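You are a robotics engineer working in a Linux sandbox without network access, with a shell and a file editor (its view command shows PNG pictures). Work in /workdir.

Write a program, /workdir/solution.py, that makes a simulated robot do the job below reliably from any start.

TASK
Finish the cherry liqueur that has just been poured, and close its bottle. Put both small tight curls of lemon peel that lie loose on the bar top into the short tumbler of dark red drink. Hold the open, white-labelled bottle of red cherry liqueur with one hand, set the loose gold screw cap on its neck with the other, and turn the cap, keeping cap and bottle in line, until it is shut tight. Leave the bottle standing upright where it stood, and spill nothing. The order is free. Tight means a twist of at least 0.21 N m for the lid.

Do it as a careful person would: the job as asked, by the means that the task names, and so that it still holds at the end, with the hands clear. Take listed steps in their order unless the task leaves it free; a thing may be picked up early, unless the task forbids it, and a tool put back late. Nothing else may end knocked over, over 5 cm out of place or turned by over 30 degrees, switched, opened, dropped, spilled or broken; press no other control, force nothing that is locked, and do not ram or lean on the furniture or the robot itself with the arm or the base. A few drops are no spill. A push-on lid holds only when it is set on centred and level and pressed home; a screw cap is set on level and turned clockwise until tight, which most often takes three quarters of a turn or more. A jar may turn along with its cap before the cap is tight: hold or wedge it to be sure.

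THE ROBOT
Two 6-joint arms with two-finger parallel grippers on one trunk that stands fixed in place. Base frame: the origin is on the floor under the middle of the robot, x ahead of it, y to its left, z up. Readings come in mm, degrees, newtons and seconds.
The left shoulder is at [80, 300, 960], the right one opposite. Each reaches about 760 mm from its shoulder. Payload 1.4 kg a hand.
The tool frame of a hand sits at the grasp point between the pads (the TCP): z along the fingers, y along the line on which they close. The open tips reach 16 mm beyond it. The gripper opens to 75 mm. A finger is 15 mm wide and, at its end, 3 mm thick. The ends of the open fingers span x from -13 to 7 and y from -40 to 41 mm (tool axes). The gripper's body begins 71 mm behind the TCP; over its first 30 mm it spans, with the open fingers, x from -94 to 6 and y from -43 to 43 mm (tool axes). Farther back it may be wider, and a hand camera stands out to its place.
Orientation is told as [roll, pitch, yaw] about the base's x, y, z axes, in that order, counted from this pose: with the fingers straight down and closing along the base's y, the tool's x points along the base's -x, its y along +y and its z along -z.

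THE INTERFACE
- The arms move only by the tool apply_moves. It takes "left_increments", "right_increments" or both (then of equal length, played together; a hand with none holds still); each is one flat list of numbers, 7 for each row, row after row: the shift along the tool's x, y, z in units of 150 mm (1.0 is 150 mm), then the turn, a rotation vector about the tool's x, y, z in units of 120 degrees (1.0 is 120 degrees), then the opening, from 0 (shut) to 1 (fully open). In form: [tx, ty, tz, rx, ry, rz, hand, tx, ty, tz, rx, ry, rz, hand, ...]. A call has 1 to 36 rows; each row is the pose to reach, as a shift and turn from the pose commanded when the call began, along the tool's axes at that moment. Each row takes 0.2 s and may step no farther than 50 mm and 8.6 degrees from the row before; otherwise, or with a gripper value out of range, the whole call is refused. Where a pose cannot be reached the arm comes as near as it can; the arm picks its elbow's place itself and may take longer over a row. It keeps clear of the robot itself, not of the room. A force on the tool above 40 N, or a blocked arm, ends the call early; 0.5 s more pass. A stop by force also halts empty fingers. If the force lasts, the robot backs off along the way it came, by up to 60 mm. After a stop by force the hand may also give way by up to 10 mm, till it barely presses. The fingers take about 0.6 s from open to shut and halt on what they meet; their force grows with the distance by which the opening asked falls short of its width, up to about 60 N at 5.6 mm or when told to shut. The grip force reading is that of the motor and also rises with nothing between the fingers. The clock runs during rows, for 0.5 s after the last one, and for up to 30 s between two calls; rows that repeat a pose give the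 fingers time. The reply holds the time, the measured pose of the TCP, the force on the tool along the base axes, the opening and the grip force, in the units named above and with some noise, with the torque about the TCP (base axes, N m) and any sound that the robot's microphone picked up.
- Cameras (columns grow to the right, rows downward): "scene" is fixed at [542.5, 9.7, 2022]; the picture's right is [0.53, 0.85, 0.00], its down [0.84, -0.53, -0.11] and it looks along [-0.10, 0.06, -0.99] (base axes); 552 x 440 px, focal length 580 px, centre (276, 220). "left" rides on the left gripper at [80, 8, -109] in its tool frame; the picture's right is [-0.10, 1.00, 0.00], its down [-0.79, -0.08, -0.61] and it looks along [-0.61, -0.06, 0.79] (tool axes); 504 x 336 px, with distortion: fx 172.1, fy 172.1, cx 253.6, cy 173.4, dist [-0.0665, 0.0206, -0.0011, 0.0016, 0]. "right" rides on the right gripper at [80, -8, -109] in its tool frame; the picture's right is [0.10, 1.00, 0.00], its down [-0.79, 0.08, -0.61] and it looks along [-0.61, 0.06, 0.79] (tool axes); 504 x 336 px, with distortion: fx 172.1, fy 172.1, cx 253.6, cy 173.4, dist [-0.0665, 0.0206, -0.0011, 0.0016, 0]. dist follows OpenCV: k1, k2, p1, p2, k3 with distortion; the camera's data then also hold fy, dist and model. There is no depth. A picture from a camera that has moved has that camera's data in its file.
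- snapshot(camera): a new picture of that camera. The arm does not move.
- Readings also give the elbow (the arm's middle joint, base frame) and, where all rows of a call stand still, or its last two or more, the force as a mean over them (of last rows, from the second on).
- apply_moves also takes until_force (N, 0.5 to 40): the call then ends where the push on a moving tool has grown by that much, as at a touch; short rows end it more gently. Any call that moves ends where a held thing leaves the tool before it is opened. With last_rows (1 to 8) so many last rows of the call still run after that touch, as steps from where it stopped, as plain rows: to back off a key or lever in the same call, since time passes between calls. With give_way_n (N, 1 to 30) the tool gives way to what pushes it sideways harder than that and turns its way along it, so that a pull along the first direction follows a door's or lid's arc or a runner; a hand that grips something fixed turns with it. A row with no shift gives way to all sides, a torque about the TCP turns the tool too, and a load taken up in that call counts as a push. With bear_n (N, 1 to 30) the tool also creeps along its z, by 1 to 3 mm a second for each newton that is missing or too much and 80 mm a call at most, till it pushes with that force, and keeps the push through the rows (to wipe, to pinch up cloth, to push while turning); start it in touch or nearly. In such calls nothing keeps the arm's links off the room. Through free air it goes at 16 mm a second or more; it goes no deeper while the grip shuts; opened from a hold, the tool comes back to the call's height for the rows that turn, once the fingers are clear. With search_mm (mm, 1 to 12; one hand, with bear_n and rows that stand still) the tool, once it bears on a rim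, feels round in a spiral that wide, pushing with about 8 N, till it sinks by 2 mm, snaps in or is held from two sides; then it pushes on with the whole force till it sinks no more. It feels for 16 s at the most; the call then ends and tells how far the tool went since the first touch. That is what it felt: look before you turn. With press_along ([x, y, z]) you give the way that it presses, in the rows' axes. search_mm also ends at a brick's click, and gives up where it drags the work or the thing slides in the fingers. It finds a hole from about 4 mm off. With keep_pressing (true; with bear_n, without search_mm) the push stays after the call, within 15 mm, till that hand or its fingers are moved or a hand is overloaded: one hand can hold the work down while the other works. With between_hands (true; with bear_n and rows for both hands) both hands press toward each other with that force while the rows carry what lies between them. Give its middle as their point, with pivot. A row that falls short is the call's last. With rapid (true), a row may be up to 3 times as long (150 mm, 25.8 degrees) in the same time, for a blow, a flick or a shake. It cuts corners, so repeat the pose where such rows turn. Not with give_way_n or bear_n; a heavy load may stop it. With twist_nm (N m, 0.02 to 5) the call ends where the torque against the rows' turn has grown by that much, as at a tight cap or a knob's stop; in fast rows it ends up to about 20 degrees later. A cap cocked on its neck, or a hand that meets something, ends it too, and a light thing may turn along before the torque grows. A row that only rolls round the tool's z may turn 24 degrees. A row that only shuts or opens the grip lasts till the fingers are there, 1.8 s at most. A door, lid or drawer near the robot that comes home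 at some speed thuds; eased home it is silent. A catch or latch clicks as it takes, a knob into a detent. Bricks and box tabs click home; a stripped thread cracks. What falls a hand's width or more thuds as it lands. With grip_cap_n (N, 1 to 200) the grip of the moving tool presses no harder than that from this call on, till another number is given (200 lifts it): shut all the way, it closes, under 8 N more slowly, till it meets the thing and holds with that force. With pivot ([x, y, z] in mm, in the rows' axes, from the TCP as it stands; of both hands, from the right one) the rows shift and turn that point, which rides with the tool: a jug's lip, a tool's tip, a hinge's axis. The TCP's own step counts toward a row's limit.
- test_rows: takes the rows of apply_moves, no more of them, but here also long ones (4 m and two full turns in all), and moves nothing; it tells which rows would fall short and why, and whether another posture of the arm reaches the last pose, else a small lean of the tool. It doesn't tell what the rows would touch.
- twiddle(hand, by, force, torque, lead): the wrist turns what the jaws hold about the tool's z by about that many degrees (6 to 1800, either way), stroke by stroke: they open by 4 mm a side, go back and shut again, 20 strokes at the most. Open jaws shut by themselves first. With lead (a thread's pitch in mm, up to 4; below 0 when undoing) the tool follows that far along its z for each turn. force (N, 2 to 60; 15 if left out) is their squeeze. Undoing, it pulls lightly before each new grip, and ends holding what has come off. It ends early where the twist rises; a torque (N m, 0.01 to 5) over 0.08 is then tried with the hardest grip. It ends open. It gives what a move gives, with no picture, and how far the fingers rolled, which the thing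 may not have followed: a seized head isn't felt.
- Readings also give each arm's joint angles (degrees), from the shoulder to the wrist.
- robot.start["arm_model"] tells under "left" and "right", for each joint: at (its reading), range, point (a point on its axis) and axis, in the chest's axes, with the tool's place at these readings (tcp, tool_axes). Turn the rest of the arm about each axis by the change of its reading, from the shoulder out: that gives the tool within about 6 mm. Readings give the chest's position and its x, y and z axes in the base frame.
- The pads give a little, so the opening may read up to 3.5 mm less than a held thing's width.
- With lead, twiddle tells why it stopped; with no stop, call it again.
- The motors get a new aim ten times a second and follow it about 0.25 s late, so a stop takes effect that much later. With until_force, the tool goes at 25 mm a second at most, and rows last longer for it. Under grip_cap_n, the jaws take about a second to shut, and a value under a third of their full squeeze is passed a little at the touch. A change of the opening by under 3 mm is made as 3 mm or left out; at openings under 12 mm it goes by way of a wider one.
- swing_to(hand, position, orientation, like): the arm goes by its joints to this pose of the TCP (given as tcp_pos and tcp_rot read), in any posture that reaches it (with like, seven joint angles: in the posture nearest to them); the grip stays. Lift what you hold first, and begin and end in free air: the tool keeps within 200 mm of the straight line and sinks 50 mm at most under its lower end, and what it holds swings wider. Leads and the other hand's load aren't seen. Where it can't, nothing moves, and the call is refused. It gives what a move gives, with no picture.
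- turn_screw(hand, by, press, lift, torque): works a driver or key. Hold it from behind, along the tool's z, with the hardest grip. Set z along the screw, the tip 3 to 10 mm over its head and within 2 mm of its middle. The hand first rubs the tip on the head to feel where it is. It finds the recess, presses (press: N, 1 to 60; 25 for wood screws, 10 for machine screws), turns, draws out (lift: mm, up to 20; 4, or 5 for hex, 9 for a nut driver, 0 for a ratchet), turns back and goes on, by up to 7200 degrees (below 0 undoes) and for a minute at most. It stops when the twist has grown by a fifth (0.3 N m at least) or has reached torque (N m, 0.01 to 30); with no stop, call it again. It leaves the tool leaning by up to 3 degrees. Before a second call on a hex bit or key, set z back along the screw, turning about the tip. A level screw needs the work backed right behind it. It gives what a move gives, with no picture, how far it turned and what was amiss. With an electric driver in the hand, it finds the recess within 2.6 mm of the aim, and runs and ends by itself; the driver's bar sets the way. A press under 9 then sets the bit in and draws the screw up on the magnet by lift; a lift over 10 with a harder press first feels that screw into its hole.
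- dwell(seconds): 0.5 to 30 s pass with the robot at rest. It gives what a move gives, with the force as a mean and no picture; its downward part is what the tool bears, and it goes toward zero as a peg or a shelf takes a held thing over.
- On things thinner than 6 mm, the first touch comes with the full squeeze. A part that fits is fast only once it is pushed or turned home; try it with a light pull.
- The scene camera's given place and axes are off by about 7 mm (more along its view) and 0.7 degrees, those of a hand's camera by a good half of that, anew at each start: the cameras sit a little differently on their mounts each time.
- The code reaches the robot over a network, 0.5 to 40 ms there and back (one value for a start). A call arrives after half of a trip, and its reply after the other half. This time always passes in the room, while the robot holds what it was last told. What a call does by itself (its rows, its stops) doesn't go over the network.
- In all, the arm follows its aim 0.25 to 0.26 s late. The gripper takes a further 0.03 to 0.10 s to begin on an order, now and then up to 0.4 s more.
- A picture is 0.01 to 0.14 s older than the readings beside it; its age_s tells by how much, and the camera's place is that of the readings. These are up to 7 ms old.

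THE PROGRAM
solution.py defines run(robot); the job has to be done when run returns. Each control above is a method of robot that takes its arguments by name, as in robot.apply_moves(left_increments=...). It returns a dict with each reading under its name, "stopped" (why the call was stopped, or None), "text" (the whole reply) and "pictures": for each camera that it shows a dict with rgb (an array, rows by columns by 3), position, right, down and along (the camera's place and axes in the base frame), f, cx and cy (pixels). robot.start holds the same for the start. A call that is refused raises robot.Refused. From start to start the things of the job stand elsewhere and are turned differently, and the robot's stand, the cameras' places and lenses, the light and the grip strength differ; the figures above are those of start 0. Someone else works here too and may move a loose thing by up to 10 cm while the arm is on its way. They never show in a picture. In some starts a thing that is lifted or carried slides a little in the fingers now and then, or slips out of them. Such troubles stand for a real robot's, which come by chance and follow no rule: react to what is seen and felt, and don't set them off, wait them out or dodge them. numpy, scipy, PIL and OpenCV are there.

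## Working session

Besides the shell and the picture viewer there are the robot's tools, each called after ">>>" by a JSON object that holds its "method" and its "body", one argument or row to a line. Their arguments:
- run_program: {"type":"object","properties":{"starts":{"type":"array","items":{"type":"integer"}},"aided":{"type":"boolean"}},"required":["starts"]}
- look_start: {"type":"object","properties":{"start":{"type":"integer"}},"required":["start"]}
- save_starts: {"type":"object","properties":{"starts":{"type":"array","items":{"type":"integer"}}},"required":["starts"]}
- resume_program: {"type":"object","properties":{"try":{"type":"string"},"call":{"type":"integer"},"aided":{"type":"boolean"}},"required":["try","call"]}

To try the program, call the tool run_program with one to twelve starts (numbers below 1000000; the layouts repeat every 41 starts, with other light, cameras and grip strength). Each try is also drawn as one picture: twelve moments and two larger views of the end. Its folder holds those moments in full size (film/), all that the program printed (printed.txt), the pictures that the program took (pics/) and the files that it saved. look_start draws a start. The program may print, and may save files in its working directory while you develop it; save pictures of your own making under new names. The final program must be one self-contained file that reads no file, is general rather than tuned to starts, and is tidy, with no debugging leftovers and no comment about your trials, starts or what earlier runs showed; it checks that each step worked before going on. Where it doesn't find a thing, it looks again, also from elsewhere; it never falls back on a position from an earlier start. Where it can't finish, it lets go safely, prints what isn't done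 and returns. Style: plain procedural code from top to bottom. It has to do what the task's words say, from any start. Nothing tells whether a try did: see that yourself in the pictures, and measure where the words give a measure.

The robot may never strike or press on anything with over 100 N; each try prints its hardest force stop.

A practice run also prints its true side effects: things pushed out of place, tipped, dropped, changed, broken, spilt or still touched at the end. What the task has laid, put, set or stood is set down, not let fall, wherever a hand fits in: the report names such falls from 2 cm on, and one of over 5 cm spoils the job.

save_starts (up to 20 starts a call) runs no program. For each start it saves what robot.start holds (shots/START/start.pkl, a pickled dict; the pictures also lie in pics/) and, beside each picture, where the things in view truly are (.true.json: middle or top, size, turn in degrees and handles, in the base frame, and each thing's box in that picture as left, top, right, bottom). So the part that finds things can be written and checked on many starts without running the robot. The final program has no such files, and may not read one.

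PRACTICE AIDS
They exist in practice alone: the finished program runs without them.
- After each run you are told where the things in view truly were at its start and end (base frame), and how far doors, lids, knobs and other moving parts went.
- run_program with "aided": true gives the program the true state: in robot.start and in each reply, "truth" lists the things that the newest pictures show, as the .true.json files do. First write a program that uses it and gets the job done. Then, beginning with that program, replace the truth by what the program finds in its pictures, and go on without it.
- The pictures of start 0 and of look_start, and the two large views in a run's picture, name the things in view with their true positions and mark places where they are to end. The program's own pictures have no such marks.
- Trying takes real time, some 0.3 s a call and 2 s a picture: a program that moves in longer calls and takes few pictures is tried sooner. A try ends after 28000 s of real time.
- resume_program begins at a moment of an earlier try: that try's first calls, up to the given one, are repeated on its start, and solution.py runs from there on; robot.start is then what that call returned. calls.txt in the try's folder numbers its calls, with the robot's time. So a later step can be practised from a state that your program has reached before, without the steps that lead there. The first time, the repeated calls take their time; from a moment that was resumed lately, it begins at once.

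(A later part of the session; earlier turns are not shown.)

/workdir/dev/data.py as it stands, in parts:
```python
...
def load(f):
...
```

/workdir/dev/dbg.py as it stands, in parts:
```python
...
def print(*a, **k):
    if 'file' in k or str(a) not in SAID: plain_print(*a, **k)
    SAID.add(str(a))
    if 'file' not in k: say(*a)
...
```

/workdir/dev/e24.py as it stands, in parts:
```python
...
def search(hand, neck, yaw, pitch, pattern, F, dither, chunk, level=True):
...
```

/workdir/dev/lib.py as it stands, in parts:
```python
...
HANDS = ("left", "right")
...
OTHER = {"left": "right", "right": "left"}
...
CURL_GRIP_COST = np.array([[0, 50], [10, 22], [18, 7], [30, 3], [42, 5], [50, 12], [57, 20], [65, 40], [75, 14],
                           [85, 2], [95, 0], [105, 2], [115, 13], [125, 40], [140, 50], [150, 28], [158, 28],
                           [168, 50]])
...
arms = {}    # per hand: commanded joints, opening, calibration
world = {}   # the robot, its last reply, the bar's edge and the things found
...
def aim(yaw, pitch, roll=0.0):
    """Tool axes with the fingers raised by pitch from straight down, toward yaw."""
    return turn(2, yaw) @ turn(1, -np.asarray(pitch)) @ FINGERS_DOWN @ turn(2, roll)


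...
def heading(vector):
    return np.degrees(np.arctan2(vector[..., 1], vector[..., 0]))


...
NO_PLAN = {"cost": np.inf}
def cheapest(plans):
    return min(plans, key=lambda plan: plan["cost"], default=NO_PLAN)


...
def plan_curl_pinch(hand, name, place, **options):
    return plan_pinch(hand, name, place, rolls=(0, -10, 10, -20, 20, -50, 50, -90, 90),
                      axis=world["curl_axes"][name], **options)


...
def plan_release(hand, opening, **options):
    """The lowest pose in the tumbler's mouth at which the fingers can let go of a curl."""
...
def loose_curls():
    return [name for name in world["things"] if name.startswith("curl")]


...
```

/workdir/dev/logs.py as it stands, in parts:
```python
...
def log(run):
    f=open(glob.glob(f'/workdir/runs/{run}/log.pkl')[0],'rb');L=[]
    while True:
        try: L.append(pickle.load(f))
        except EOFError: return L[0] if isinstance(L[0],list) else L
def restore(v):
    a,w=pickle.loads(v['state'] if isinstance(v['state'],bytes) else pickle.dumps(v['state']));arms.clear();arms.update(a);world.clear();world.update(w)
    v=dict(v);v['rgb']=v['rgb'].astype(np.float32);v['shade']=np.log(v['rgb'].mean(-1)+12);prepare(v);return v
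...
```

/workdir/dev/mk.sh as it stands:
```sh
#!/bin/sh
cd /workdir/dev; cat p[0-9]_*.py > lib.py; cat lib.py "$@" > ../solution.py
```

View /workdir/pics/a.png

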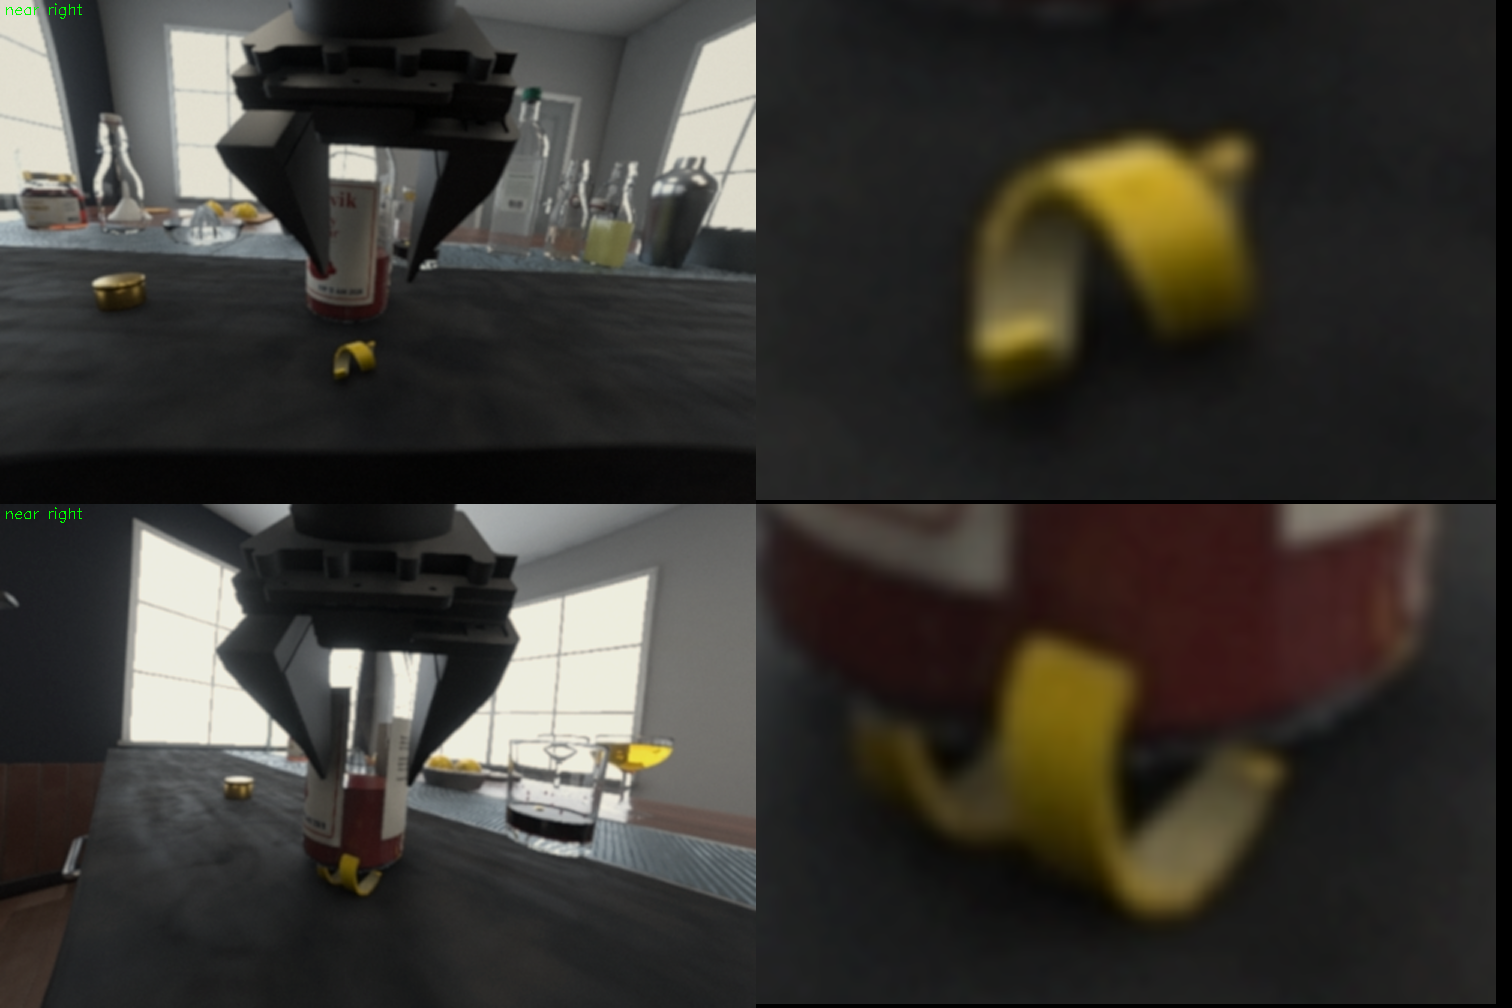

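```bash
cd /workdir/dev; cat > x.py <<'E'
import glob,re
import numpy as np
rows=[]
for d in sorted(glob.glob('/workdir/runs/0[3-6]*/detail.txt')):
    run=d.split('/')[-2]
    if run[:3] not in ('037','043','044','048','050','060','063'): continue
    L=open(d).read().split('\n')
    for i,l in enumerate(L):
        m=re.search(r'grasp curl \d (\w+) w ([\d.]+) F ([\d.]+) tcp \[(.*)\]',l)
        if m:
            out='ok'
            for k in L[i+1:]:
                if 'Trouble' in k: out=k[k.index('Trouble'):][:60];break
                if 'grasp' in k or 'found' in k: break
            rows.append((run,float(m[2]),float(m[3]),float(m[4].split()[2]),out))
print(len(rows))
w=np.array([r[1] for r in rows])
for lo,hi in ((0,10),(10,17),(17,21),(21,25),(25,40)):
    s=[r for r in rows if lo<=r[1]<hi]; print(lo,hi,len(s),[r for r in s if r[4]!='ok'])
print(sorted((r[2],r[3],r[4]=='ok') for r in rows if 21<r[1]<25))
E
python3 x.py; cat e2[0-5].py | head -150
```

```text
165
0 10 3 [('048_start300', 8.6, 16.2, 934.7, 'Trouble: the fingers missed the curl 1'), ('063_start326', 0.0, 0.1, 934.8, 'Trouble: the fingers missed the curl 1'), ('063_start334', 0.0, 17.7, 934.7, 'Trouble: the fingers missed the curl 1')]
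10 17 100 [('043_start121', 11.5, 0.1, 935.9, 'Trouble: the curl 2 slipped out of the fingers'), ('048_start265', 15.0, 6.1, 934.0, 'Trouble: the right hand was stopped: out of reach')]
17 21 3 [('044_start127', 19.9, 8.7, 936.8, 'Trouble: the right hand did not get through'), ('060_start317', 20.5, 6.5, 934.5, 'Trouble: the left hand did not get through')]
21 25 56 [('050_start309', 22.8, 5.3, 933.4, 'Trouble: the left hand met something'), ('063_start326', 23.1, 4.0, 936.7, 'Trouble: the right hand did not get through'), ('063_start331', 22.6, 3.5, 936.2, 'Trouble: the right hand did not get through')]
25 40 3 []
[(2.3, 936.7, True), (2.4, 936.4, True), (2.5, 936.2, True), (2.7, 934.2, True), (2.7, 935.3, True), (2.8, 934.7, True), (2.9, 935.2, True), (2.9, 935.4, True), (3.2, 935.2, True), (3.2, 935.3, True), (3.5, 936.2, False), (3.7, 934.6, True), (3.8, 935.3, True), (4.0, 936.3, True), (4.0, 936.7, False), (4.4, 931.4, True), (4.4, 934.8, True), (4.4, 935.5, True), (4.6, 933.5, True), (4.6, 934.4, True), (4.6, 934.4, True), (5.0, 934.2, True), (5.2, 933.6, True), (5.3, 933.4, False), (5.3, 933.9, True), (5.3, 935.4, True), (5.4, 933.9, True), (5.6, 935.6, True), (6.0, 934.5, True), (6.1, 934.7, True), (6.1, 934.8, True), (6.1, 936.1, True), (6.2, 935.1, True), (6.4, 934.9, True), (6.5, 934.3, True), (6.5, 935.6, True), (6.6, 934.5, True), (6.6, 934.9, True), (6.8, 934.0, True), (6.8, 934.8, True), (6.8, 935.4, True), (7.0, 931.9, True), (7.1, 932.5, True), (7.1, 934.0, True), (7.2, 933.5, True), (7.4, 935.0, True), (7.5, 935.4, True), (7.6, 933.0, True), (7.6, 934.0, True), (7.8, 933.7, True), (8.0, 935.1, True), (8.6, 936.4, True), (13.6, 934.1, True), (19.5, 934.9, True), (20.9, 935.7, True), (21.4, 934.7, True)]

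# carry experiment: the carry in several calls, with a look at the true bottle between them
def run(robot):
    resume(robot, RUN, CALL)
    world['things'].update({k: np.array(v, float) for k, v in THINGS.items()})
    world['free_depth'] = world['deepest']; plain_move = move
    def cut(hand, path, step=40.0):
        if step != 45: return plain_move(hand, path, step)
        plain_print('before', truth_now().get('bottle'), 'tcp', true_pose(hand)[0], 'w', width(hand))
        for a, b in zip(CUTS, CUTS[1:]):
            r = follow(hand, path[a:b], step); text = world['reply']['text'][:160]
            plain_print(b, 'stop', r, 'after', truth_now().get('bottle'), 'tcp', true_pose(hand)[0], 'aim', tool_pose(hand, path[b-1])[0], 'w', width(hand), 'F', world['reply'][hand+'_force'], repr(text))
            if r: break
        raise SystemExit
    globals()['move'] = cut
    try: close_bottle()
    except SystemExit: pass

# seating experiment from the hover view
def run(robot):
    resume(robot, RUN, CALL)
    hand = next(h for h in HANDS if arms[h]['load'] == 'cap')
    axes = tool_pose(hand, world['last_goal'][1])[1]
    yaw, pitch = heading(axes[:, 2]), np.degrees(np.arccos(-axes[2, 2]))
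    neck = world['things']['bottle']
    inner = shake
    def shown(hand, joints):
        r = inner(hand, joints); T = truth_now()
        plain_print('shake aim %.1f' % (tool_pose(hand, joints)[0][2] - 920), 'mid', cap_middle(hand), 'w', width(hand), 'true cap', [t for t in T.get('cap', []) if t[2] > 1100], T.get('bottle')); return r
    globals()['shake'] = shown
    try: neck = plain_seat(hand, neck, yaw, pitch); plain_print('ok')
    except RuntimeError as e: plain_print(e)
    neck = at_height(cap_middle(hand), 0)
    for h in EXTRA: shake(hand, turning_poses(hand, neck, yaw, pitch, h))

# all views at hover
def run(robot):
    resume(robot, RUN, CALL)
    for c in CAMERAS: note(c, 'hover')

# pull experiment on the seated cap
def run(robot):
    resume(robot, RUN, CALL)
    hand = next(h for h in HANDS if arms[h]['load'] == 'cap')
    axes = tool_pose(hand, world['last_goal'][1])[1]
    yaw, pitch = heading(axes[:, 2]), np.degrees(np.arccos(-axes[2, 2]))
    plain_seat(hand, np.array([608.0, 241, 920]), yaw, pitch); plain_print(CALLS)
    neck = cap_middle(hand)
    for h in EXTRA:
        shake(hand, turning_poses(hand, neck, yaw, pitch, h)); T = truth_now()
        plain_print('aim', h, 'mid', cap_middle(hand), 'F', world['reply'][hand + '_force'], 'true cap', [t for t in T.get('cap', []) if t[2] > 1100], T.get('bottle'))

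# bench for the seating search
def spiral_pattern(grow=1.0):
    part = np.arange(1, 181) / 36
    return (grow * (3.6 * np.sqrt(part) + 1.2 * part))[:, None] * direction(560 * part ** 0.75)
def raster_pattern(lanes=(0, 2, -2, 4, -4, -6, 6, 3, 1, -1, -3), reach=8.0, step=1.0):
    corners = np.array([[s * reach * (-1) ** k, lane, 0] for k, lane in enumerate(lanes) for s in (1, -1)])
    return np.vstack([np.linspace(a, b, 1 + max(2, int(length(b - a) / step)))[1:] for a, b in zip(corners[:-1], corners[1:])])
def search(hand, neck, yaw, pitch, pattern, F, dither, chunk, level=True):
    def pose(place, height, F=0.0):
        if not level: return turning_poses(hand, place, yaw, pitch, height - 10 * F) + trim
        q = turning_poses(hand, place, yaw, pitch, height)
        return q + trim - sag(hand, q, np.asarray(F)[..., None])
    start = neck + 8 * direction(yaw)
    above = turning_poses(hand, start, yaw, pitch, RIM_HEIGHT + 8)
    plain_follow(hand, [above]); plain_settle(hand, above, 1.0); trim = aimed_joints(hand) - above
    plain_follow(hand, pose(start, np.maximum(RIM_HEIGHT + np.linspace(8, -12, 20), RIM_HEIGHT), F * np.clip(np.linspace(-0.8, 1.2, 20), 0, 1)) + rocking(np.full(20, 0.6)))
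    rim = cap_height(hand); way = neck + pattern @ turn(2, yaw).T; trace = []
    for first in range(0, len(way), chunk):
        part = way[first:first + chunk]
        plain_follow(hand, pose(part, rim, F) + rocking(np.full(len(part), dither)))
        trace.append((*((cap_middle(hand) - part[-1]) @ turn(2, yaw))[:2], cap_height(hand) - rim))
        if cap_height(hand) < rim - 3: break
    else: first = None
    for _ in range(2 if first is not None else 0): plain_shake(hand, pose(cap_middle(hand), rim - 15, 1.0))
    drop = rim - cap_height(hand); place = cap_middle(hand)
    for h in (285, 290): plain_shake(hand, pose(place, h))
    return first, rim, drop, place, np.array(trace), cap_height(hand)
def run(robot):
    resume(robot, RUN, CALL)
    hand = next(h for h in HANDS if arms[h]['load'] == 'cap')
    axes = tool_pose(hand, world['last_goal'][1])[1]
    yaw, pitch = heading(axes[:, 2]), np.degrees(np.arccos(-axes[2, 2]))
    T = truth_now(); cap = [t for t in T['cap'] if t[2] > 1100][0]
    true = at_height(T['bottle'][0][:3] + cap_middle(hand) - cap[:3], 0)
    for name, (pattern, *args) in VARIANTS.items():
        out = []; lags = []
        for e in ERRORS:
            first, rim, drop, place, trace, up = search(hand, true + turn(2, yaw) @ [*e, 0], yaw, pitch, pattern, *args)
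            out.append(f"{first}/{drop:.0f}"); lags += list(trace[:-1])
            say(name, e, first, 'rim %.1f drop %.1f' % (rim, drop), place - true, 'up %.0f' % up, trace.T)
            if up < 275: plain_print('stuck', name, out); return
        plain_print(name, ' '.join(out), 'lag', np.mean(lags, 0), np.std(lags, 0), truth_now().get('bottle'))

# bench for seek_neck
def run(robot):
    resume(robot, RUN, CALL)
    hand = next(h for h in HANDS if arms[h]['load'] == 'cap')
    axes = tool_pose(hand, world['last_goal'][1])[1]
    yaw, pitch = heading(axes[:, 2]), np.degrees(np.arccos(-axes[2, 2]))
    T = truth_now(); cap = [t for t in T['cap'] if t[2] > 1100][0]
    true = at_height(T['bottle'][0][:3] + cap_middle(hand) - cap[:3], 0)
    plain_print('own error', world['things']['bottle'] - true, 'height error', cap_middle(hand)[2] - cap[2])
    for e, aside in ERRORS:
        c = CALLS[0]; ok = seek_neck(hand, true + turn(2, yaw) @ [*e, 0], yaw, pitch, aside); c = CALLS[0] - c
        T = truth_now(); h = cap_height(hand); up = lift_cap(hand, yaw, pitch)
        plain_print(e, ok, c, 'h %.1f' % h, [t for t in T['cap'] if t[2] > 1100], T['bottle'][0], 'up %.0f' % cap_height(hand))
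        if not up: return
```

```bash
cd /workdir/dev; cat > t65.py <<'E'
from logs import *
import multiprocessing as mp
def one(run):
    L=log(run); out=[]
    v=next(v for v in L if v['tag']=='near')
    restore(v)
    for h in HANDS: arms[h]['setbacks']=[]
    base=lib.CURL_GRIP_COST.copy()
    for name in loose_curls():
        res=[]
        for extra in (0,1000):
            T=base.copy(); T[(T[:,0]<70)|(T[:,0]>120),1]+=extra; lib.CURL_GRIP_COST=T
            rel={h:plan_release(h,34,ignore=(OTHER[h],))['cost'] for h in HANDS}
            ps=[plan_curl_pinch(h,name,world['things'][name],ignore=(OTHER[h],)) for h in HANDS]
            ps=[{**p,'cost':p['cost']+rel[p['hand']],'own':p['cost']} for p in ps if p is not NO_PLAN]
            p=cheapest(ps)
            if p['cost']==np.inf: res.append('none');continue
            cl=aim(p['yaw'],p['pitch'],p['roll'])[:,1]
            res.append('%5.0f(%3.0f) %s a%3.0f p%2.0f r%3.0f'%(p['cost'],p['own'],p['hand'][0],(world['curl_axes'][name]-heading(cl))%180,p['pitch'],p['roll']))
        lib.CURL_GRIP_COST=base
        out.append(f"{run} {world['things'][name][:2].round()} "+' | '.join(res))
    return out
if __name__=='__main__':
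    runs={}
    for d in sorted(glob.glob('/workdir/runs/0[4-6]*/log.pkl')):
        r=d.split('/')[-2]
        if r[:3] in ('044','048','050','060','063') and r!='060_start321': runs[int(r.split('start')[1])%41]=r
    print(len(runs))
    with mp.Pool(4) as P:
        for o in P.map(one,list(runs.values())):
            for l in o:
                a,b=l.split(' | ')
                if a.split(']')[1].strip()!=b.strip(): print(l)
E
sh mk.sh dbg.py; nproc; time python3 t65.py
```

```text
2
41
063_start332 [ 526. -151.]    18(  9) r a 39 p40 r  0 |    29( 19) r a 97 p10 r-50
063_start332 [ 592. -256.]    15(  5) r a 28 p30 r  0 |    16(  7) r a 88 p40 r  0
063_start334 [605.  61.]    47( 35) r a 15 p50 r  0 |  1047(1035) r a 15 p50 r  0
063_start334 [ 658. -199.]    21(  9) r a 27 p45 r  0 |  1021(1009) r a 27 p45 r  0Traceback (most recent call last):
  File "/workdir/dev/t65.py", line 31, in <module>
    for l in o:
             ^
TypeError: 'NoneType' object is not iterable

real	0m21.574s
user	0m39.651s
sys	0m1.556s
```

```bash
cd /workdir/dev; grep -n "def one" -A25 t65.py | tail -12; sed -i 's/^def one(run):/def one(run):\n    return one_(run) or []\ndef one_(run):/' t65.py; python3 - <<'E'
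s=open('/workdir/dev/t65.py').read()
print(s[s.index('        lib.CURL_GRIP_COST=base'):][:300])
E
```

```text
17-            if p['cost']==np.inf: res.append('none');continue
18-            cl=aim(p['yaw'],p['pitch'],p['roll'])[:,1]
19-            res.append('%5.0f(%3.0f) %s a%3.0f p%2.0f r%3.0f'%(p['cost'],p['own'],p['hand'][0],(world['curl_axes'][name]-heading(cl))%180,p['pitch'],p['roll']))
20-        lib.CURL_GRIP_COST=base
21-        out.append(f"{run} {world['things'][name][:2].round()} "+' | '.join(res))
22-    return out
23-if __name__=='__main__':
24-    runs={}
25-    for d in sorted(glob.glob('/workdir/runs/0[4-6]*/log.pkl')):
26-        r=d.split('/')[-2]
27-        if r[:3] in ('044','048','050','060','063') and r!='060_start321': runs[int(r.split('start')[1])%41]=r
28-    print(len(runs))
        lib.CURL_GRIP_COST=base
        out.append(f"{run} {world['things'][name][:2].round()} "+' | '.join(res))
    return out
if __name__=='__main__':
    runs={}
    for d in sorted(glob.glob('/workdir/runs/0[4-6]*/log.pkl')):
        r=d.split('/')[-2]
        if r[:3] in ('044','048','050','06
```

```bash
cd /workdir/dev; sed -i "s/v=next(v for v in L if v\['tag'\]=='near')/v=[v for v in L if v['tag'].startswith('near')][0]/" t65.py; time python3 t65.py
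```

```text
41
063_start332 [ 526. -151.]    18(  9) r a 39 p40 r  0 |    29( 19) r a 97 p10 r-50
063_start332 [ 592. -256.]    15(  5) r a 28 p30 r  0 |    16(  7) r a 88 p40 r  0
063_start334 [605.  61.]    47( 35) r a 15 p50 r  0 |  1047(1035) r a 15 p50 r  0
063_start334 [ 658. -199.]    21(  9) r a 27 p45 r  0 |  1021(1009) r a 27 p45 r  0
044_start134 [581. 139.]    58( 41) r a151 p70 r  0 |  1058(1041) r a151 p70 r  0
044_start135 [606.  -2.]    33( 12) l a 32 p45 r  0 |    52( 37) r a106 p50 r-10
048_start300 [ 706. -268.]    56( 40) r a 19 p50 r 10 |  1056(1040) r a 19 p50 r 10
048_start301 [ 621. -157.]    22(  7) r a 29 p40 r  0 |   427(412) r a 71 p50 r 10
050_start303 [ 556. -498.]    14(  4) r a 32 p30 r  0 |    19(  9) r a 86 p45 r  0
050_start303 [ 487. -140.]    14(  4) r a 32 p25 r  0 |    16(  7) r a 86 p30 r  0
050_start304 [481. -31.]    20(  5) l a 32 p35 r  0 |    35( 20) l a 85 p30 r 20
050_start307 [572.  16.]    28( 13) r a 27 p65 r  0 |    33( 18) r a104 p45 r-10
050_start309 [ 599. -193.]    26( 11) r a 24 p45 r  0 |  1026(1011) r a 24 p45 r  0
050_start309 [574. -54.]    64( 48) l a149 p45 r  0 |  1064(1048) l a149 p45 r  0
050_start311 [ 604. -110.]    27(  7) r a 28 p40 r  0 |    54( 35) r a 77 p45 r 10
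060_start313 [ 531. -177.]    19(  5) r a 29 p30 r  0 |    27( 14) r a 85 p35 r 10
060_start316 [ 636. -277.]    18(  6) r a 29 p40 r  0 |  1018(1006) r a 29 p40 r  0
060_start316 [585.   1.]    47( 30) l a 50 p45 r  0 |    65( 48) l a 75 p45 r 10
060_start317 [611. -96.]    33( 21) r a 41 p45 r-10 |    39( 27) r a 86 p45 r 10
060_start317 [497. 158.]    50( 36) l a 14 p45 r-10 |  1050(1036) l a 14 p45 r-10
060_start319 [ 567. -252.]    19(  5) r a 28 p25 r  0 |    31( 17) r a100 p 5 r 90
060_start320 [ 536. -205.]    20(  5) r a 30 p25 r  0 |    22(  8) r a102 p40 r  0
060_start324 [553.  45.]    23(  5) l a 33 p35 r  0 |    26( 12) r a103 p45 r  0
063_start321 [ 417. -266.]    21(  8) r a 31 p25 r  0 |    27( 13) r a 85 p 5 r  0
063_start325 [ 689. -222.]    41( 24) r a 33 p50 r  0 |   620(603) r a 70 p50 r 10
063_start326 [432. -42.]    23(  8) r a 33 p40 r  0 |    29( 14) r a103 p40 r-10
063_start327 [ 595. -208.]    20(  6) r a 29 p35 r  0 |    22(  7) r a 95 p45 r  0
063_start328 [515. -30.]    22(  7) r a 27 p40 r  0 |    28(  9) l a 83 p40 r  0
063_start329 [ 572. -169.]    28(  9) r a 29 p40 r  0 |    31( 12) r a107 p45 r  0
063_start331 [612. -75.]    26(  9) r a 29 p50 r  0 |    62( 45) r a113 p50 r-10
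real	0m24.279s
user	0m45.592s
sys	0m1.511s
```

```bash
cd /workdir/dev; grep -l -i "curl" e[0-9]*.py; for f in e1[0-9].py; do echo "== $f"; head -3 $f | cut -c1-150; done; ls ../runs | cut -c1-3 | uniq -c | tr '\n' ' '
```

```text
e10.py
e15.py
e18.py
e19.py
== e10.py
def run(robot):
    start_up(robot)
    for k in range(4):
== e11.py
def run(robot):
    resume(robot, '019_start0', -2)
    h, o, pitch, yaw = 'left', 'right', 80, -1.0
== e12.py
def run(robot):
    resume(robot, '019_start0', -2)
    h, o, pitch, yaw = 'left', 'right', 80, -1.0
== e13.py
def run(robot):
    resume(robot, '019_start1', -1)
    h = 'left'; spot = np.array([597.7, 147.2, 920.])
== e14.py
STIFF = np.array([80, 80, 80, 20, 20, 20.])
def sag(hand, joints, W):
    z = tool_pose(hand, joints[..., None, :] + 0.1 * np.eye(6))[0][..., 2] - tool_pose(hand, joints)[0][..., 2:]
== e15.py
def run(robot):
    begin(Counting(robot))
    world["bar_heading"], world["bar_edge"] = find_bar(make_view("scene", robot.start["pictures"]["scene"]))
== e16.py
def run(robot):
    resume(robot, '031_start56', 156)
    hand = 'left'; neck = world['things']['bottle']
== e17.py
def run(robot):
    f = open('/workdir/runs/033_start56/log.pkl', 'rb')
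    while True:
== e18.py
def run(robot):
    begin(Counting(robot))
    world["bar_heading"], world["bar_edge"] = find_bar(make_view("scene", robot.start["pictures"]["scene"]))
== e19.py
def run(robot):
    begin(Counting(robot))
    world["bar_heading"], world["bar_edge"] = find_bar(make_view("scene", robot.start["pictures"]["scene"]))
      1 002       1 005       1 006       1 007       1 008       1 009       1 010       1 011       3 012       1 013       3 014      12 015       3 016       2 017       2 018       2 019       1 020       1 021       1 022       1 023       1 024       1 025       1 026       6 027       2 028       2 029       8 030       8 031       1 032       2 033       1 034       1 035       6 036       8 037       2 038       3 039       4 040       4 041       4 042      12 043      12 044       1 045       1 046       1 047      12 048       1 049      12 050       1 051       1 052       1 053       1 054       1 055       1 056       1 057       1 058       1 059      12 060      12 063 
```

```bash
cd /workdir/dev; cat p3_*.py; sed -n '/^def fit_curl/,/^def /p;/^def curl_/,/^def /p' p5_*.py
```

```text
# ------------------------------------------------------------------ planning

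def grid(*ranges):
    """All combinations of the ranges' values, one flat array for each range."""
    return [values.ravel().astype(float) for values in np.meshgrid(*ranges, indexing="ij")]


def span(a, b):
    """Roughly how far the arm sweeps between two sets of joint angles."""
    return length((a - b) * [8, 7, 5, 3, 3, 1.5])


def choose(hand, paths, costs, opening, least, ample, **options):
    """Index and total cost of the best of paths (n, poses, 6), or (None, inf).

    A path must keep least clear of everything; each mm short of ample adds 1 to its cost.
    Paths that end near a pose where something went wrong cost more.
    """
    costs = costs + sum(10 * (span(paths[:, -1], pose) < 100) for pose in arms[hand]["setbacks"])
    usable = np.flatnonzero(in_range(hand, paths).all(-1))
    usable = usable[np.argsort(costs[usable], kind="stable")]
    best, lowest = None, np.inf
    size = max(1, 200 // paths.shape[1])
    for first in range(0, len(usable), size):
        part = usable[first:first + size]
        if costs[part[0]] >= lowest:
            break
        gaps = clearance(hand, paths[part], opening, **options).min(-1)
        totals = np.where(gaps >= least, costs[part] + np.maximum(ample - gaps, 0), np.inf)
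        if totals.min() < lowest:
            best, lowest = part[totals.argmin()], totals.min()
    return best, lowest


def route(hand, goal):
    """Joint path from the arm's pose to goal through free air, or None.

    Trees of free moves grow from both ends till they meet. A load stays over the bar if it can.
    """
    start, opening, loaded = aimed_joints(hand), arms[hand]["opening"], arms[hand]["load"] is not None
    ends = clearance(hand, np.array([start, goal]), opening)
    brink = min(25, *(depth_on_bar(tool_pose(hand, np.array([start, goal]))[0]) - 3))
    random = np.random.default_rng(0)

    def advance(a, b):
        line = np.linspace(a, b, 3 + int(span(a, b) / 14))
        need = np.minimum(ends[0] - 2 + 0.12 * span(line, start), ends[1] - 2 + 0.12 * span(line, goal))
        free = clearance(hand, line, opening) >= np.minimum(need, margin)
        free &= (depth_on_bar(tool_pose(hand, line)[0]) >= brink) | (not over_bar)
        return line[:np.argmin(np.append(free, False))], free.all()

    def shortened(path):
        ahead = next(k for k in range(len(path) - 1, 0, -1) if k == 1 or advance(path[0], path[k])[1])
        return [path[ahead], *(shortened(path[ahead:]) if ahead < len(path) - 1 else [])]

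    for margin, over_bar, count in ((25, loaded, 100), (12, loaded, 400), (12, False, 600)):
        if advance(start, goal)[1]:
            return [goal]
        trees = [[start]], [[goal]]
        for draw in range(count):
            spread = random.uniform(0.1, 0.6 + draw / 150) * np.array([25, 30, 30, 30, 35, 15])
            target = start + random.uniform() * (goal - start) + spread * random.normal(size=6)
            target = np.clip(target, JOINT_LOW + 6, JOINT_HIGH - 6)
            for tree in trees[::(-1) ** draw]:
                branch = min(tree, key=lambda path: span(path[-1], target))
                line, met = advance(branch[-1], target)
                if len(line) < 3:
                    break
                target = line[-1 if met else 2 * len(line) // 3]
                tree.append([*branch, line[len(line) // 3], target])
            else:
                if met:
                    return shortened(trees[0][-1] + trees[1][-1][-2::-1])
    return None


def travel(hand, goal):
    """Go to goal through free air and come to rest. Tells whether the arm got there."""
    path = route(hand, goal)
    if path is None:
        return False
    return follow(hand, [*np.repeat(path, 2, axis=0), *[goal] * 6]) is None


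def front_pose(hand, inward, height, yaw, pitch, roll, depth=0.0):
    """Joints for a pose in front of the bar, as like the one asked for as there is room for.

    inward, yaw and roll count toward the robot's middle, from the arm's base and the bar's normal.
    """
    normal, side = direction(world["bar_heading"]), -SIDE[hand]
    back, shift, rise, tilt = grid(np.arange(0, 420, 20), (-60, 0, 60), (-80, -40, 0, 40), (0, 12, 24))
    places = (at_height(arm_base(hand), height + rise)
              + (depth - back - depth_on_bar(arm_base(hand)))[:, None] * normal
              + (side * (inward + shift))[:, None] * np.cross(UP, normal))
    poses = solve_joints(hand, places, aim(world["bar_heading"] + side * yaw, pitch + tilt, side * roll))
    costs = 0.1 * back + 0.15 * np.abs(shift) + 0.2 * np.abs(rise) + 0.6 * tilt
    best, _ = choose(hand, poses[:, None], costs, arms[hand]["opening"], 20, 40)
    return None if best is None else poses[best]


def park(hand):
    goal = front_pose(hand, -60, 130, 10, 25, 0, depth=-150)
    return goal is not None and travel(hand, goal)


def leave_start(hand):
    """Draw the hand back from the bar and raise it above the bar's top."""
    place = tool_pose(hand, aimed_joints(hand))[0]
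    points, radii = arm_spheres(hand, aimed_joints(hand), FULL_OPENING)
    back = np.clip((depth_on_bar(points) + radii).max() + 20, 0, max(place[0] - 228, 0))
    place = place - back * direction(world["bar_heading"])
    for goal in (place, np.maximum(place, [-np.inf, -np.inf, BAR_Z + 50])):
        path = straight(hand, goal)
        if len(path):
            follow(hand, path, step=25)
def fit_curl(views, place):
    """Heading of the axis of the curl near place, and its middle as the first view shows it."""
    along, across = grid(np.linspace(-1, 1, 25), (-1, 0, 1))
    winding = np.radians(-260 * along)
    ribbon = np.column_stack([12.5 * along + 2.5 * across * (1 - 0.4 * along ** 2),
                              7 * np.sin(winding), CURL_RADIUS + 7 * np.cos(winding)])
    angles = np.arange(0, 180, 5.0)
    ribbons = ribbon @ np.swapaxes(turn(2, angles), 1, 2)
    middles, scores = [], []
    for view in views:
        spot = nearest_blob(view, place, CURL_RADIUS)
        middles.append(around(spot, 1, 5))
        yellow = cv2.GaussianBlur(view["yellow"].astype(np.float32), (0, 0), 0.8)
        scores.append(np.nan_to_num(values_at(view, yellow, middles[-1][:, None, None] + ribbons)).mean(-1))
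    best = np.sum(np.max(scores, 1), 0).argmax()
    return angles[best], middles[0][scores[0][:, best].argmax()]


def fit_cap(view, place):
```

```bash
cd /workdir/dev; cat e18.py; cat e19.py; for r in ../runs/04[0-2]_*; do echo == $r; head -30 $r/printed.txt | cut -c1-200; done | head -120
```

```text
def run(robot):
    begin(Counting(robot))
    world["bar_heading"], world["bar_edge"] = find_bar(make_view("scene", robot.start["pictures"]["scene"]))
    for hand in HANDS: leave_start(hand)
    look_round()
    rnd = np.random.default_rng(int(1000 * (world['bar_edge'] + world['things']['bottle'][1] + 500)))
    GRIPS['curl'] = (4, 6, 36); RES = []
    globals()['keep'] = lambda *a, **k: None
    name = min(loose_curls(), key=lambda n: min(plan_curl_pinch(h, n, world['things'][n])['cost'] for h in HANDS))
    place = world['things'][name]
    hand = min(HANDS, key=lambda h: plan_curl_pinch(h, name, place)['cost'])
    other = [world['things'][n] for n in loose_curls() if n != name]
    home = min(free_spots(name, (110, 140), 80), key=lambda s: length(s - [470, 220 * SIDE[hand], 920]))
    def planner(place, axis, rel, p):
        yaw = bearing(hand, place) + np.arange(-85., 86, 2); c = aim(yaw, p, 0)[..., 1]
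        miss = np.abs((axis - heading(c) - rel + 90) % 180 - 90); k = miss < 3
        if not k.any(): return NO_PLAN
        return plan_approach(hand, at_height(place, 8), PINCH_POINT, (yaw[k], p, 0, 90), miss[k], CURL_OPENING, 2, 8, ignore=('bar', name))
    def find():
        for cam in (hand, 'scene'):
            T = [t for t in truth_now(cam).get('curl', []) if 900 < t[2] < 940 and all(length((t[:3] - o)[:2]) > 15 for o in other)]
            if T: return min(T, key=lambda t: length(t[:3] - home))
    t = None
    for n in range(N_TRIALS):
        t = find()
        if t is None: park(hand); t = find()
        if t is None: break
        place = at_height(t[:3], 0); world['things'][name] = place; world['curl_axes'][name] = t[3]
        for _ in range(30):
            rel, p, mode = draw_trial(rnd)
            plan = planner(place, t[3], rel, p)
            if plan is not NO_PLAN: break
        else: rel = -1; mode = (4,); plan = plan_curl_pinch(hand, name, place)
        if plan is NO_PLAN: print('lost', t); break
        R = dict(rel=rel, pitch=plan['pitch'], mode=mode, t=t, hand=hand, n=n, yaw=plan['yaw']); RES.append(R)
        try:
            set_grip(hand, plan['opening']); come_near(plan); v = take_view(hand)
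            R['axis_seen'], spot = fit_curl([v], place); R['seen'] = spot
            P, A = tool_pose(hand, plan['path']); path = solve_joints(hand, P + spot - place, A)
            reach({**plan, 'path': path} if in_range(hand, path).all() else plan)
            R['pose'] = true_pose(hand); arms[hand]['load'] = name
            R['w'] = [set_grip(hand, 0, f) for f in mode]; R['F'] = world['reply'][hand + '_gripper_force']
            require(holds(hand), 'miss'); withdraw(hand); R['w_up'] = width(hand); require(holds(hand), 'lift')
            follow(hand, aimed_joints(hand) + rocking(np.array([2, 5, 5, 5, 5, 5, 5, 2, 0.]))); R['w_shake'] = width(hand); require(holds(hand), 'shake')
            R['held'] = max(truth_now(hand)['curl'], key=lambda u: u[2]); R['held_pose'] = true_pose(hand)
            yaw = bearing(hand, home) + np.arange(-70, 71, 10.)
            put(plan_approach(hand, at_height(home, 10), PINCH_POINT, (yaw, plan['pitch'], 0, 90), rnd.uniform(0, 30, len(yaw)), CURL_OPENING, 2, 8, ignore=('bar', name)), home)
            R['end'] = 'ok'
        except RuntimeError as e:
            R['end'] = str(e); release(hand, CURL_OPENING); withdraw(hand)
        pickle.dump(RES, open('grips.pkl', 'wb'))
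    print(len(RES), 'trials')
N_TRIALS = 45
def draw_trial(rnd):
    return rnd.choice([0, 15, 30, 45, 55, 65, 75, 85, 95, 105, 115, 135, 155, 167]), rnd.choice([15, 30, 47]), [(4,), (1, 4)][rnd.integers(2)]
def run(robot):
    begin(Counting(robot))
    world["bar_heading"], world["bar_edge"] = find_bar(make_view("scene", robot.start["pictures"]["scene"]))
    for hand in HANDS: leave_start(hand)
    look_round()
    name = max(loose_curls(), key=lambda n: world['things'][n][0])
    pb = fit_curl
    def nb(V, p):
        v = V[0]; a, s = pb(V, p); t = min(v['truth'].get('curl', [np.zeros(5)]), key=lambda t: length(t[:3] - s))
        print('true', t, 'd %.0f' % length((t[:3] - arm_base('right'))[:2]), 'err', (s - t[:3])[:2], a); return a, s
    globals()['fit_curl'] = nb
    globals()['trace'] = lambda h, r: print('   rolled %.0f' % r, true_joints(h).round())
    attempt(lambda: rake(name))
== ../runs/040_start101
true [ 789. -206.  928.  117.  166.] d 740 err [-4.1 -3.1]
   rolled 15 [ 3. 61. 46.  9. 86. 73.]
true [ 775. -199.  928.  111.  176.] d 727 err [-4.3 -3.1]
   rolled 22 [   3.   56.   53.   15.   58. -108.]
true [ 771. -199.  928.  114.  166.] d 723 err [-8.5  2.3]
   rolled 22 [ 4. 52. 62.  4. 86. 88.]
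true [ 741. -194.  928.  107.   39.] d 694 err [-4.6  1.8]
   rolled 24 [ 4. 46. 70.  3. 86. 73.]
true [ 700. -201.  928.  114.  167.] d 653 err [-5.5  3.3]
== ../runs/040_start142
true [ 789. -206.  928.  117.  166.] d 740 err [-4.  -4.4]
   rolled 15 [   2.   61.   47.   12.   58. -106.]
true [ 786. -201.  928.  118.  178.] d 738 err [416.4 597. ]
Trouble: the curl is no longer where it was
== ../runs/040_start183
true [ 789. -206.  928.  117.  166.] d 740 err [-3.5 -5.6]
   rolled 15 [   2.   61.   47.   12.   58. -106.]
true [ 785. -203.  928.  118.  173.] d 737 err [196.6 196.3]
Trouble: the curl is no longer where it was
== ../runs/040_start19
true [ 789. -206.  928.  117.  166.] d 740 err [-4.3 -4. ]
   rolled 15 [ 3. 61. 47.  9. 86. 73.]
true [ 768. -198.  928.  113.  178.] d 720 err [-3.6 -5. ]
   rolled 24 [ 3. 53. 59.  6. 86. 73.]
true [ 746. -186.  928.   60.  178.] d 700 err [-5.5 -1.8]
   rolled 24 [ 5. 47. 70.  1. 86. 73.]
true [ 732. -163.  928.   62.  166.] d 690 err [-4.5 -2.3]
   rolled 24 [ 4. 49. 66.  6. 74. 67.]
true [ 695. -153.  928.   23.  156.] d 656 err [-5.7 -3.8]
   rolled 13 [ 21.  41.  85.  -9. 107. -83.]
true [ 667. -150.  928.   19.  166.] d 630 err [-5.5 -1.4]
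   rolled 24 [ 19.  31.  95.  -7.  94. -73.]
true [ 621. -149.  928.   14.  176.] d 585 err [-4.5 -0.3]
   rolled 24 [ 21.  22. 108. -11.  95. -73.]
true [ 579. -134.  928.    2.  164.] d 549 err [-3.4  0. ]
== ../runs/041_start101
true [ 789. -206.  928.  117.  166.] d 740 err [-4.6 -1.2] 115.0
   rolled 15 [ 3. 61. 46.  9. 86. 73.]
true [ 778. -197.  928.  113.  176.] d 730 err [-3.5 -2.5] 115.0
   rolled 20 [ 4. 56. 55.  4. 86. 73.]
true [ 759. -186.  928.  115.  166.] d 713 err [-3.9 -3. ] 115.0
   rolled 24 [ 5. 51. 61.  7. 86. 73.]
true [ 725. -170.  928.   73.  176.] d 683 err [-1.3 -4.6] 70.0
   rolled 24 [ 3. 47. 70.  3. 74. 67.]
true [ 705. -159.  928.   51.  153.] d 665 err [-3.2 -5.4] 45.0
   rolled 14 [ 16.  47.  62.  25. 117.  96.]
true [ 690. -156.  928.   50.  172.] d 651 err [-3.7  1.2] 50.0
   rolled 15 [ 21.  41.  82.  -2. 106. -82.]
true [ 665. -162.  928.   54.  166.] d 626 err [-2.4  1.8] 55.0
== ../runs/041_start142
true [ 789. -206.  928.  117.  166.] d 740 err [-3.6 -2.8] 115.0
   rolled 15 [ 3. 61. 47.  8. 86. 73.]
true [ 781. -202.  928.  116.  178.] d 732 err [-4.7 -2.3] 115.0
   rolled 20 [ 3. 56. 55.  4. 86. 73.]
true [ 763. -191.  928.  117.  171.] d 716 err [-3.7 -1.6] 120.0
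   rolled 22 [ 4. 52. 63.  4. 86. 88.]
true [ 720. -179.  928.  108.  166.] d 676 err [-3.8 -0.6] 110.0
   rolled 24 [ 2. 45. 72.  3. 74. 67.]
true [ 714. -174.  928.  113.  168.] d 671 err [-1.9 -2.4] 115.0
   rolled 24 [ 3. 44. 74.  2. 74. 67.]
true [ 680. -176.  928.  127.   39.] d 637 err [1.4 0.9] 105.0
   rolled 24 [-0. 42. 76.  5. 62. 59.]
true [ 656. -184.  928.  139.   25.] d 612 err [0.1 3. ] 15.0
== ../runs/041_start183
true [ 789. -206.  928.  117.  166.] d 740 err [-4.7 -3.7] 115.0
   rolled 13 [ 3. 61. 46.  8. 86. 73.]
true [ 780. -199.  928.  111.  178.] d 732 err [-5.2 -1.3] 115.0
   rolled 20 [ 3. 56. 55.  5. 86. 73.]
true [ 763. -184.  928.  116.  178.] d 717 err [-6.6 -1.6] 115.0
   rolled 24 [ 5. 51. 62.  6. 86. 73.]
true [ 745. -177.  928.  110.  179.] d 700 err [-4.6 -2.8] 110.0
   rolled 24 [ 5. 47. 69.  2. 86. 73.]
true [ 708. -172.  928.  115.   39.] d 665 err [-3.6  3.1] 95.0
   rolled 21 [ 3. 45. 70.  9. 75. 66.]
true [ 673. -182.  928.  110.  180.] d 629 err [-2.9 -2.9] 115.0
== ../runs/041_start224
true [ 789. -206.  928.  117.  166.] d 740 err [-2.9 -1.6] 115.0
   rolled 13 [ 3. 62. 44.  9. 86. 73.]
true [ 779. -197.  928.  115.  178.] d 731 err [-4.  -1.4] 115.0
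   rolled 20 [ 4. 56. 56.  4. 86. 73.]
true [ 743. -191.  928.  104.  150.] d 696 err [-3.8 -0.3] 105.0
   rolled 24 [ 4. 47. 69.  4. 86. 73.]
true [ 714. -187.  928.  111.    7.] d 668 err [ 3.3 -6. ] 145.0
   rolled 24 [ 4. 41. 79. -1. 86. 73.]
true [ 725. -172.  928.   87.  166.] d 682 err [-1.5 -2.5] 90.0
   rolled 24 [ 3. 47. 70.  3. 74. 67.]
true [ 706. -152.  928.   89.  164.] d 667 err [-1.5 -3.7] 90.0
   rolled 1 [ 15.  46.  65.  16.  84. -95.]
true [ 706. -152.  928.   89.  166.] d 667 err [-1.3 -1.6] 90.0
Trouble: no way was found for the hand
== ../runs/042_start101
true [ 789. -206.  928.  117.  166.] d 740 err [-4.2 -2.1] 115.0
   rolled 16 [ 3. 60. 47.  9. 86. 74.]
true [ 783. -203.  928.  117.  179.] d 735 err [-4.7 -1.5] 115.0
   rolled 21 [ 3. 56. 55.  4. 86. 73.]
true [ 770. -198.  928.  111.  179.] d 722 err [-4.4 -0.9] 115.0
   rolled 25 [ 4. 53. 59.  7. 86. 73.]
true [ 744. -196.  928.  109.  178.] d 697 err [-2.3 -3.1] 110.0
   rolled 25 [ 4. 46. 71.  1. 86. 73.]
true [ 728. -191.  928.  104.  176.] d 682 err [-1.9 -4.2] 100.0
   rolled 25 [ 4. 43. 78. -2. 86. 73.]
true [ 700. -191.  928.  102.   39.] d 654 err [-0.2  2.3] 90.0
   rolled 25 [ 5. 37. 87. -6. 86. 73.]
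true [ 668. -195.  928.  100.  169.] d 622 err [-0.1 -4.9] 105.0
== ../runs/042_start142
true [ 789. -206.  928.  117.  166.] d 740 err [-3.9 -2.6] 115.0
   rolled 16 [ 3. 60. 48.  9. 86. 74.]
true [ 775. -204.  928.  113.  164.] d 726 err [-4.3  0.2] 115.0
   rolled 22 [ 3. 55. 54. 10. 86. 73.]
true [ 767. -199.  928.  107.  162.] d 719 err [-3.1 -1.1] 110.0
   rolled 25 [ 4. 52. 60.  6. 86. 73.]
true [ 752. -197.  928.  107.  179.] d 704 err [-2.9 -3.1] 105.0
   rolled 25 [ 4. 48. 68.  2. 86. 73.]
true [ 741. -190.  928.  109.  173.] d 695 err [-3.9 -2.3] 110.0
   rolled 25 [ 4. 45. 72.  1. 86. 73.]
true [ 728. -181.  928.  113.  179.] d 683 err [-2.7 -2.6] 115.0
   rolled 25 [ 5. 43. 77. -1. 86. 73.]
true [ 717. -176.  928.  107.  179.] d 673 err [-2.  -2.7] 105.0
   rolled 25 [ 2. 44. 74.  2. 74. 67.]
```

```bash
cd /workdir/dev; cat > x.py <<'E'
import glob,pickle,numpy as np
R=[]
for f in glob.glob('/workdir/runs/*/grips.pkl'): R+=[dict(r,run=f.split('/')[-2]) for r in pickle.load(open(f,'rb'))]
print(len(R))
for rel in sorted(set(r['rel'] for r in R)):
    for mode in ((4,),(1,4)):
        s=[r for r in R if r['rel']==rel and r['mode']==mode]
        print(rel,mode,' '.join('%s%d:%s'%('' if r.get('end')=='ok' else r.get('end','?')[:5]+'!',r['pitch'],'/'.join('%.0f'%w for w in r.get('w',[]))) for r in s))
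# displacement after failure
for a,b in zip(R,R[1:]):
    if a['run']==b['run'] and a.get('end')!='ok': print(a['rel'],a['pitch'],a['mode'],a['end'][:12],'moved %.0f'%np.linalg.norm((a['t']-b['t'])[:2]),end='; ')
E
python3 x.py
```

```text
221
0 (4,) 30:23 30:22 15:23 15:30 30:24 47:24
0 (1, 4) 47:23/23 47:22/22 miss!15:2/2 miss!15:0/0 47:25/23 miss!15:0/0
15 (4,) 47:23 30:23 47:23 47:23 47:23 15:23 15:23 47:22
15 (1, 4) 30:23/23 30:23/23 47:23/23 47:22/22 47:23/23
30 (4,) 47:23 15:23 15:23 30:23
30 (1, 4) 47:22/23 47:24/24 47:24/23 15:24/24 47:24/24 47:24/22 47:23/23
45 (4,) 47:23 15:23 47:23 47:24 47:23 47:23 47:23 47:23
45 (1, 4) 30:23/23 15:23/23 30:24/24 15:22/23 15:24/23 30:24/24 30:23/23 47:23/23
55 (4,) 47:23 30:22 15:22 47:21 lift!47:22 15:22 15:22 47:22 30:22 30:22 47:22 47:22
55 (1, 4) 47:22/22 30:23/22 30:23/22 30:23/22 47:21/22 30:22/22 47:22/22 30:23/23 47:22/22 miss!15:0/0
65 (4,) 30:21 47:15 30:20 47:20 miss!47:0 15:21
65 (1, 4) 47:20/20 47:15/15 30:15/15 miss!30:19/5 15:15/15 47:15/15 47:15/15 15:15/15 30:20/20 miss!47:14/0
75 (4,) 15:15 30:15 47:15 47:15 47:15 30:16 15:15 15:15 47:15 47:15
75 (1, 4) 47:15/15 47:15/15 30:15/15 15:15/15 miss!47:17/4 miss!30:6/5 47:15/15
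85 (4,) 30:15 30:15 30:15 47:15 47:15 47:15 30:15 30:15 47:15 47:15
85 (1, 4) 30:15/15 47:15/15 47:15/15 47:16/15 30:15/15 47:15/15 30:15/15 15:15/15 47:15/15 47:15/15 15:16/15 47:15/15 47:15/15
95 (4,) 30:16 30:15 30:15 30:15 30:15 30:15 47:15 30:15 15:15 47:15 15:15 30:15 47:15 47:15 47:15 47:15 47:15
95 (1, 4) 47:15/15 47:15/15 15:15/15 30:15/15 47:15/15 47:15/15 47:15/15
105 (4,) 47:15 30:15 47:15 47:15 47:15 30:15 30:15 15:15 47:15 47:15
105 (1, 4) 47:15/15 47:15/15 15:15/15 47:15/15 47:15/15 47:15/15
115 (4,) 30:19 47:15 30:15 30:15 30:15 47:15 47:15
115 (1, 4) 15:15/15 30:15/15 47:15/15 47:15/15 15:20/15 47:15/15 miss!47:0/0 47:15/15 47:15/15
135 (4,) 30:15 15:32 15:32 47:32 47:32
135 (1, 4) 47:15/15 miss!15:0/0 lift!47:21/21 miss!47:0/0 30:21/21 47:20/20
155 (4,) 47:34 15:33
155 (1, 4) 47:35/32 15:35/33 30:35/33 30:34/34 30:34/34 30:34/34
167 (4,) 47:32 miss!15:0 lift!47:26 15:33
167 (1, 4) 47:32/32 47:32/32 lift!47:27/27 15:32/32 47:33/33 15:33/33 30:33/33 30:32/32 miss!30:0/0 the r!15:32/32 30:32/32 47:32/32
135 15 (1, 4) miss moved 53; 167 47 (1, 4) lift moved 4; 65 30 (1, 4) miss moved 79; 135 47 (1, 4) lift moved 8; 55 47 (4,) lift moved 32; 0 15 (1, 4) miss moved 20; 65 47 (4,) miss moved 71; 167 15 (4,) miss moved 44; 0 15 (1, 4) miss moved 48; 167 47 (4,) lift moved 15; 167 30 (1, 4) miss moved 41; 167 15 (1, 4) the right ha moved 4; 0 15 (1, 4) miss moved 33; 75 47 (1, 4) miss moved 16; 75 30 (1, 4) miss moved 12; 55 15 (1, 4) miss moved 21; 115 47 (1, 4) miss moved 0; 
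```

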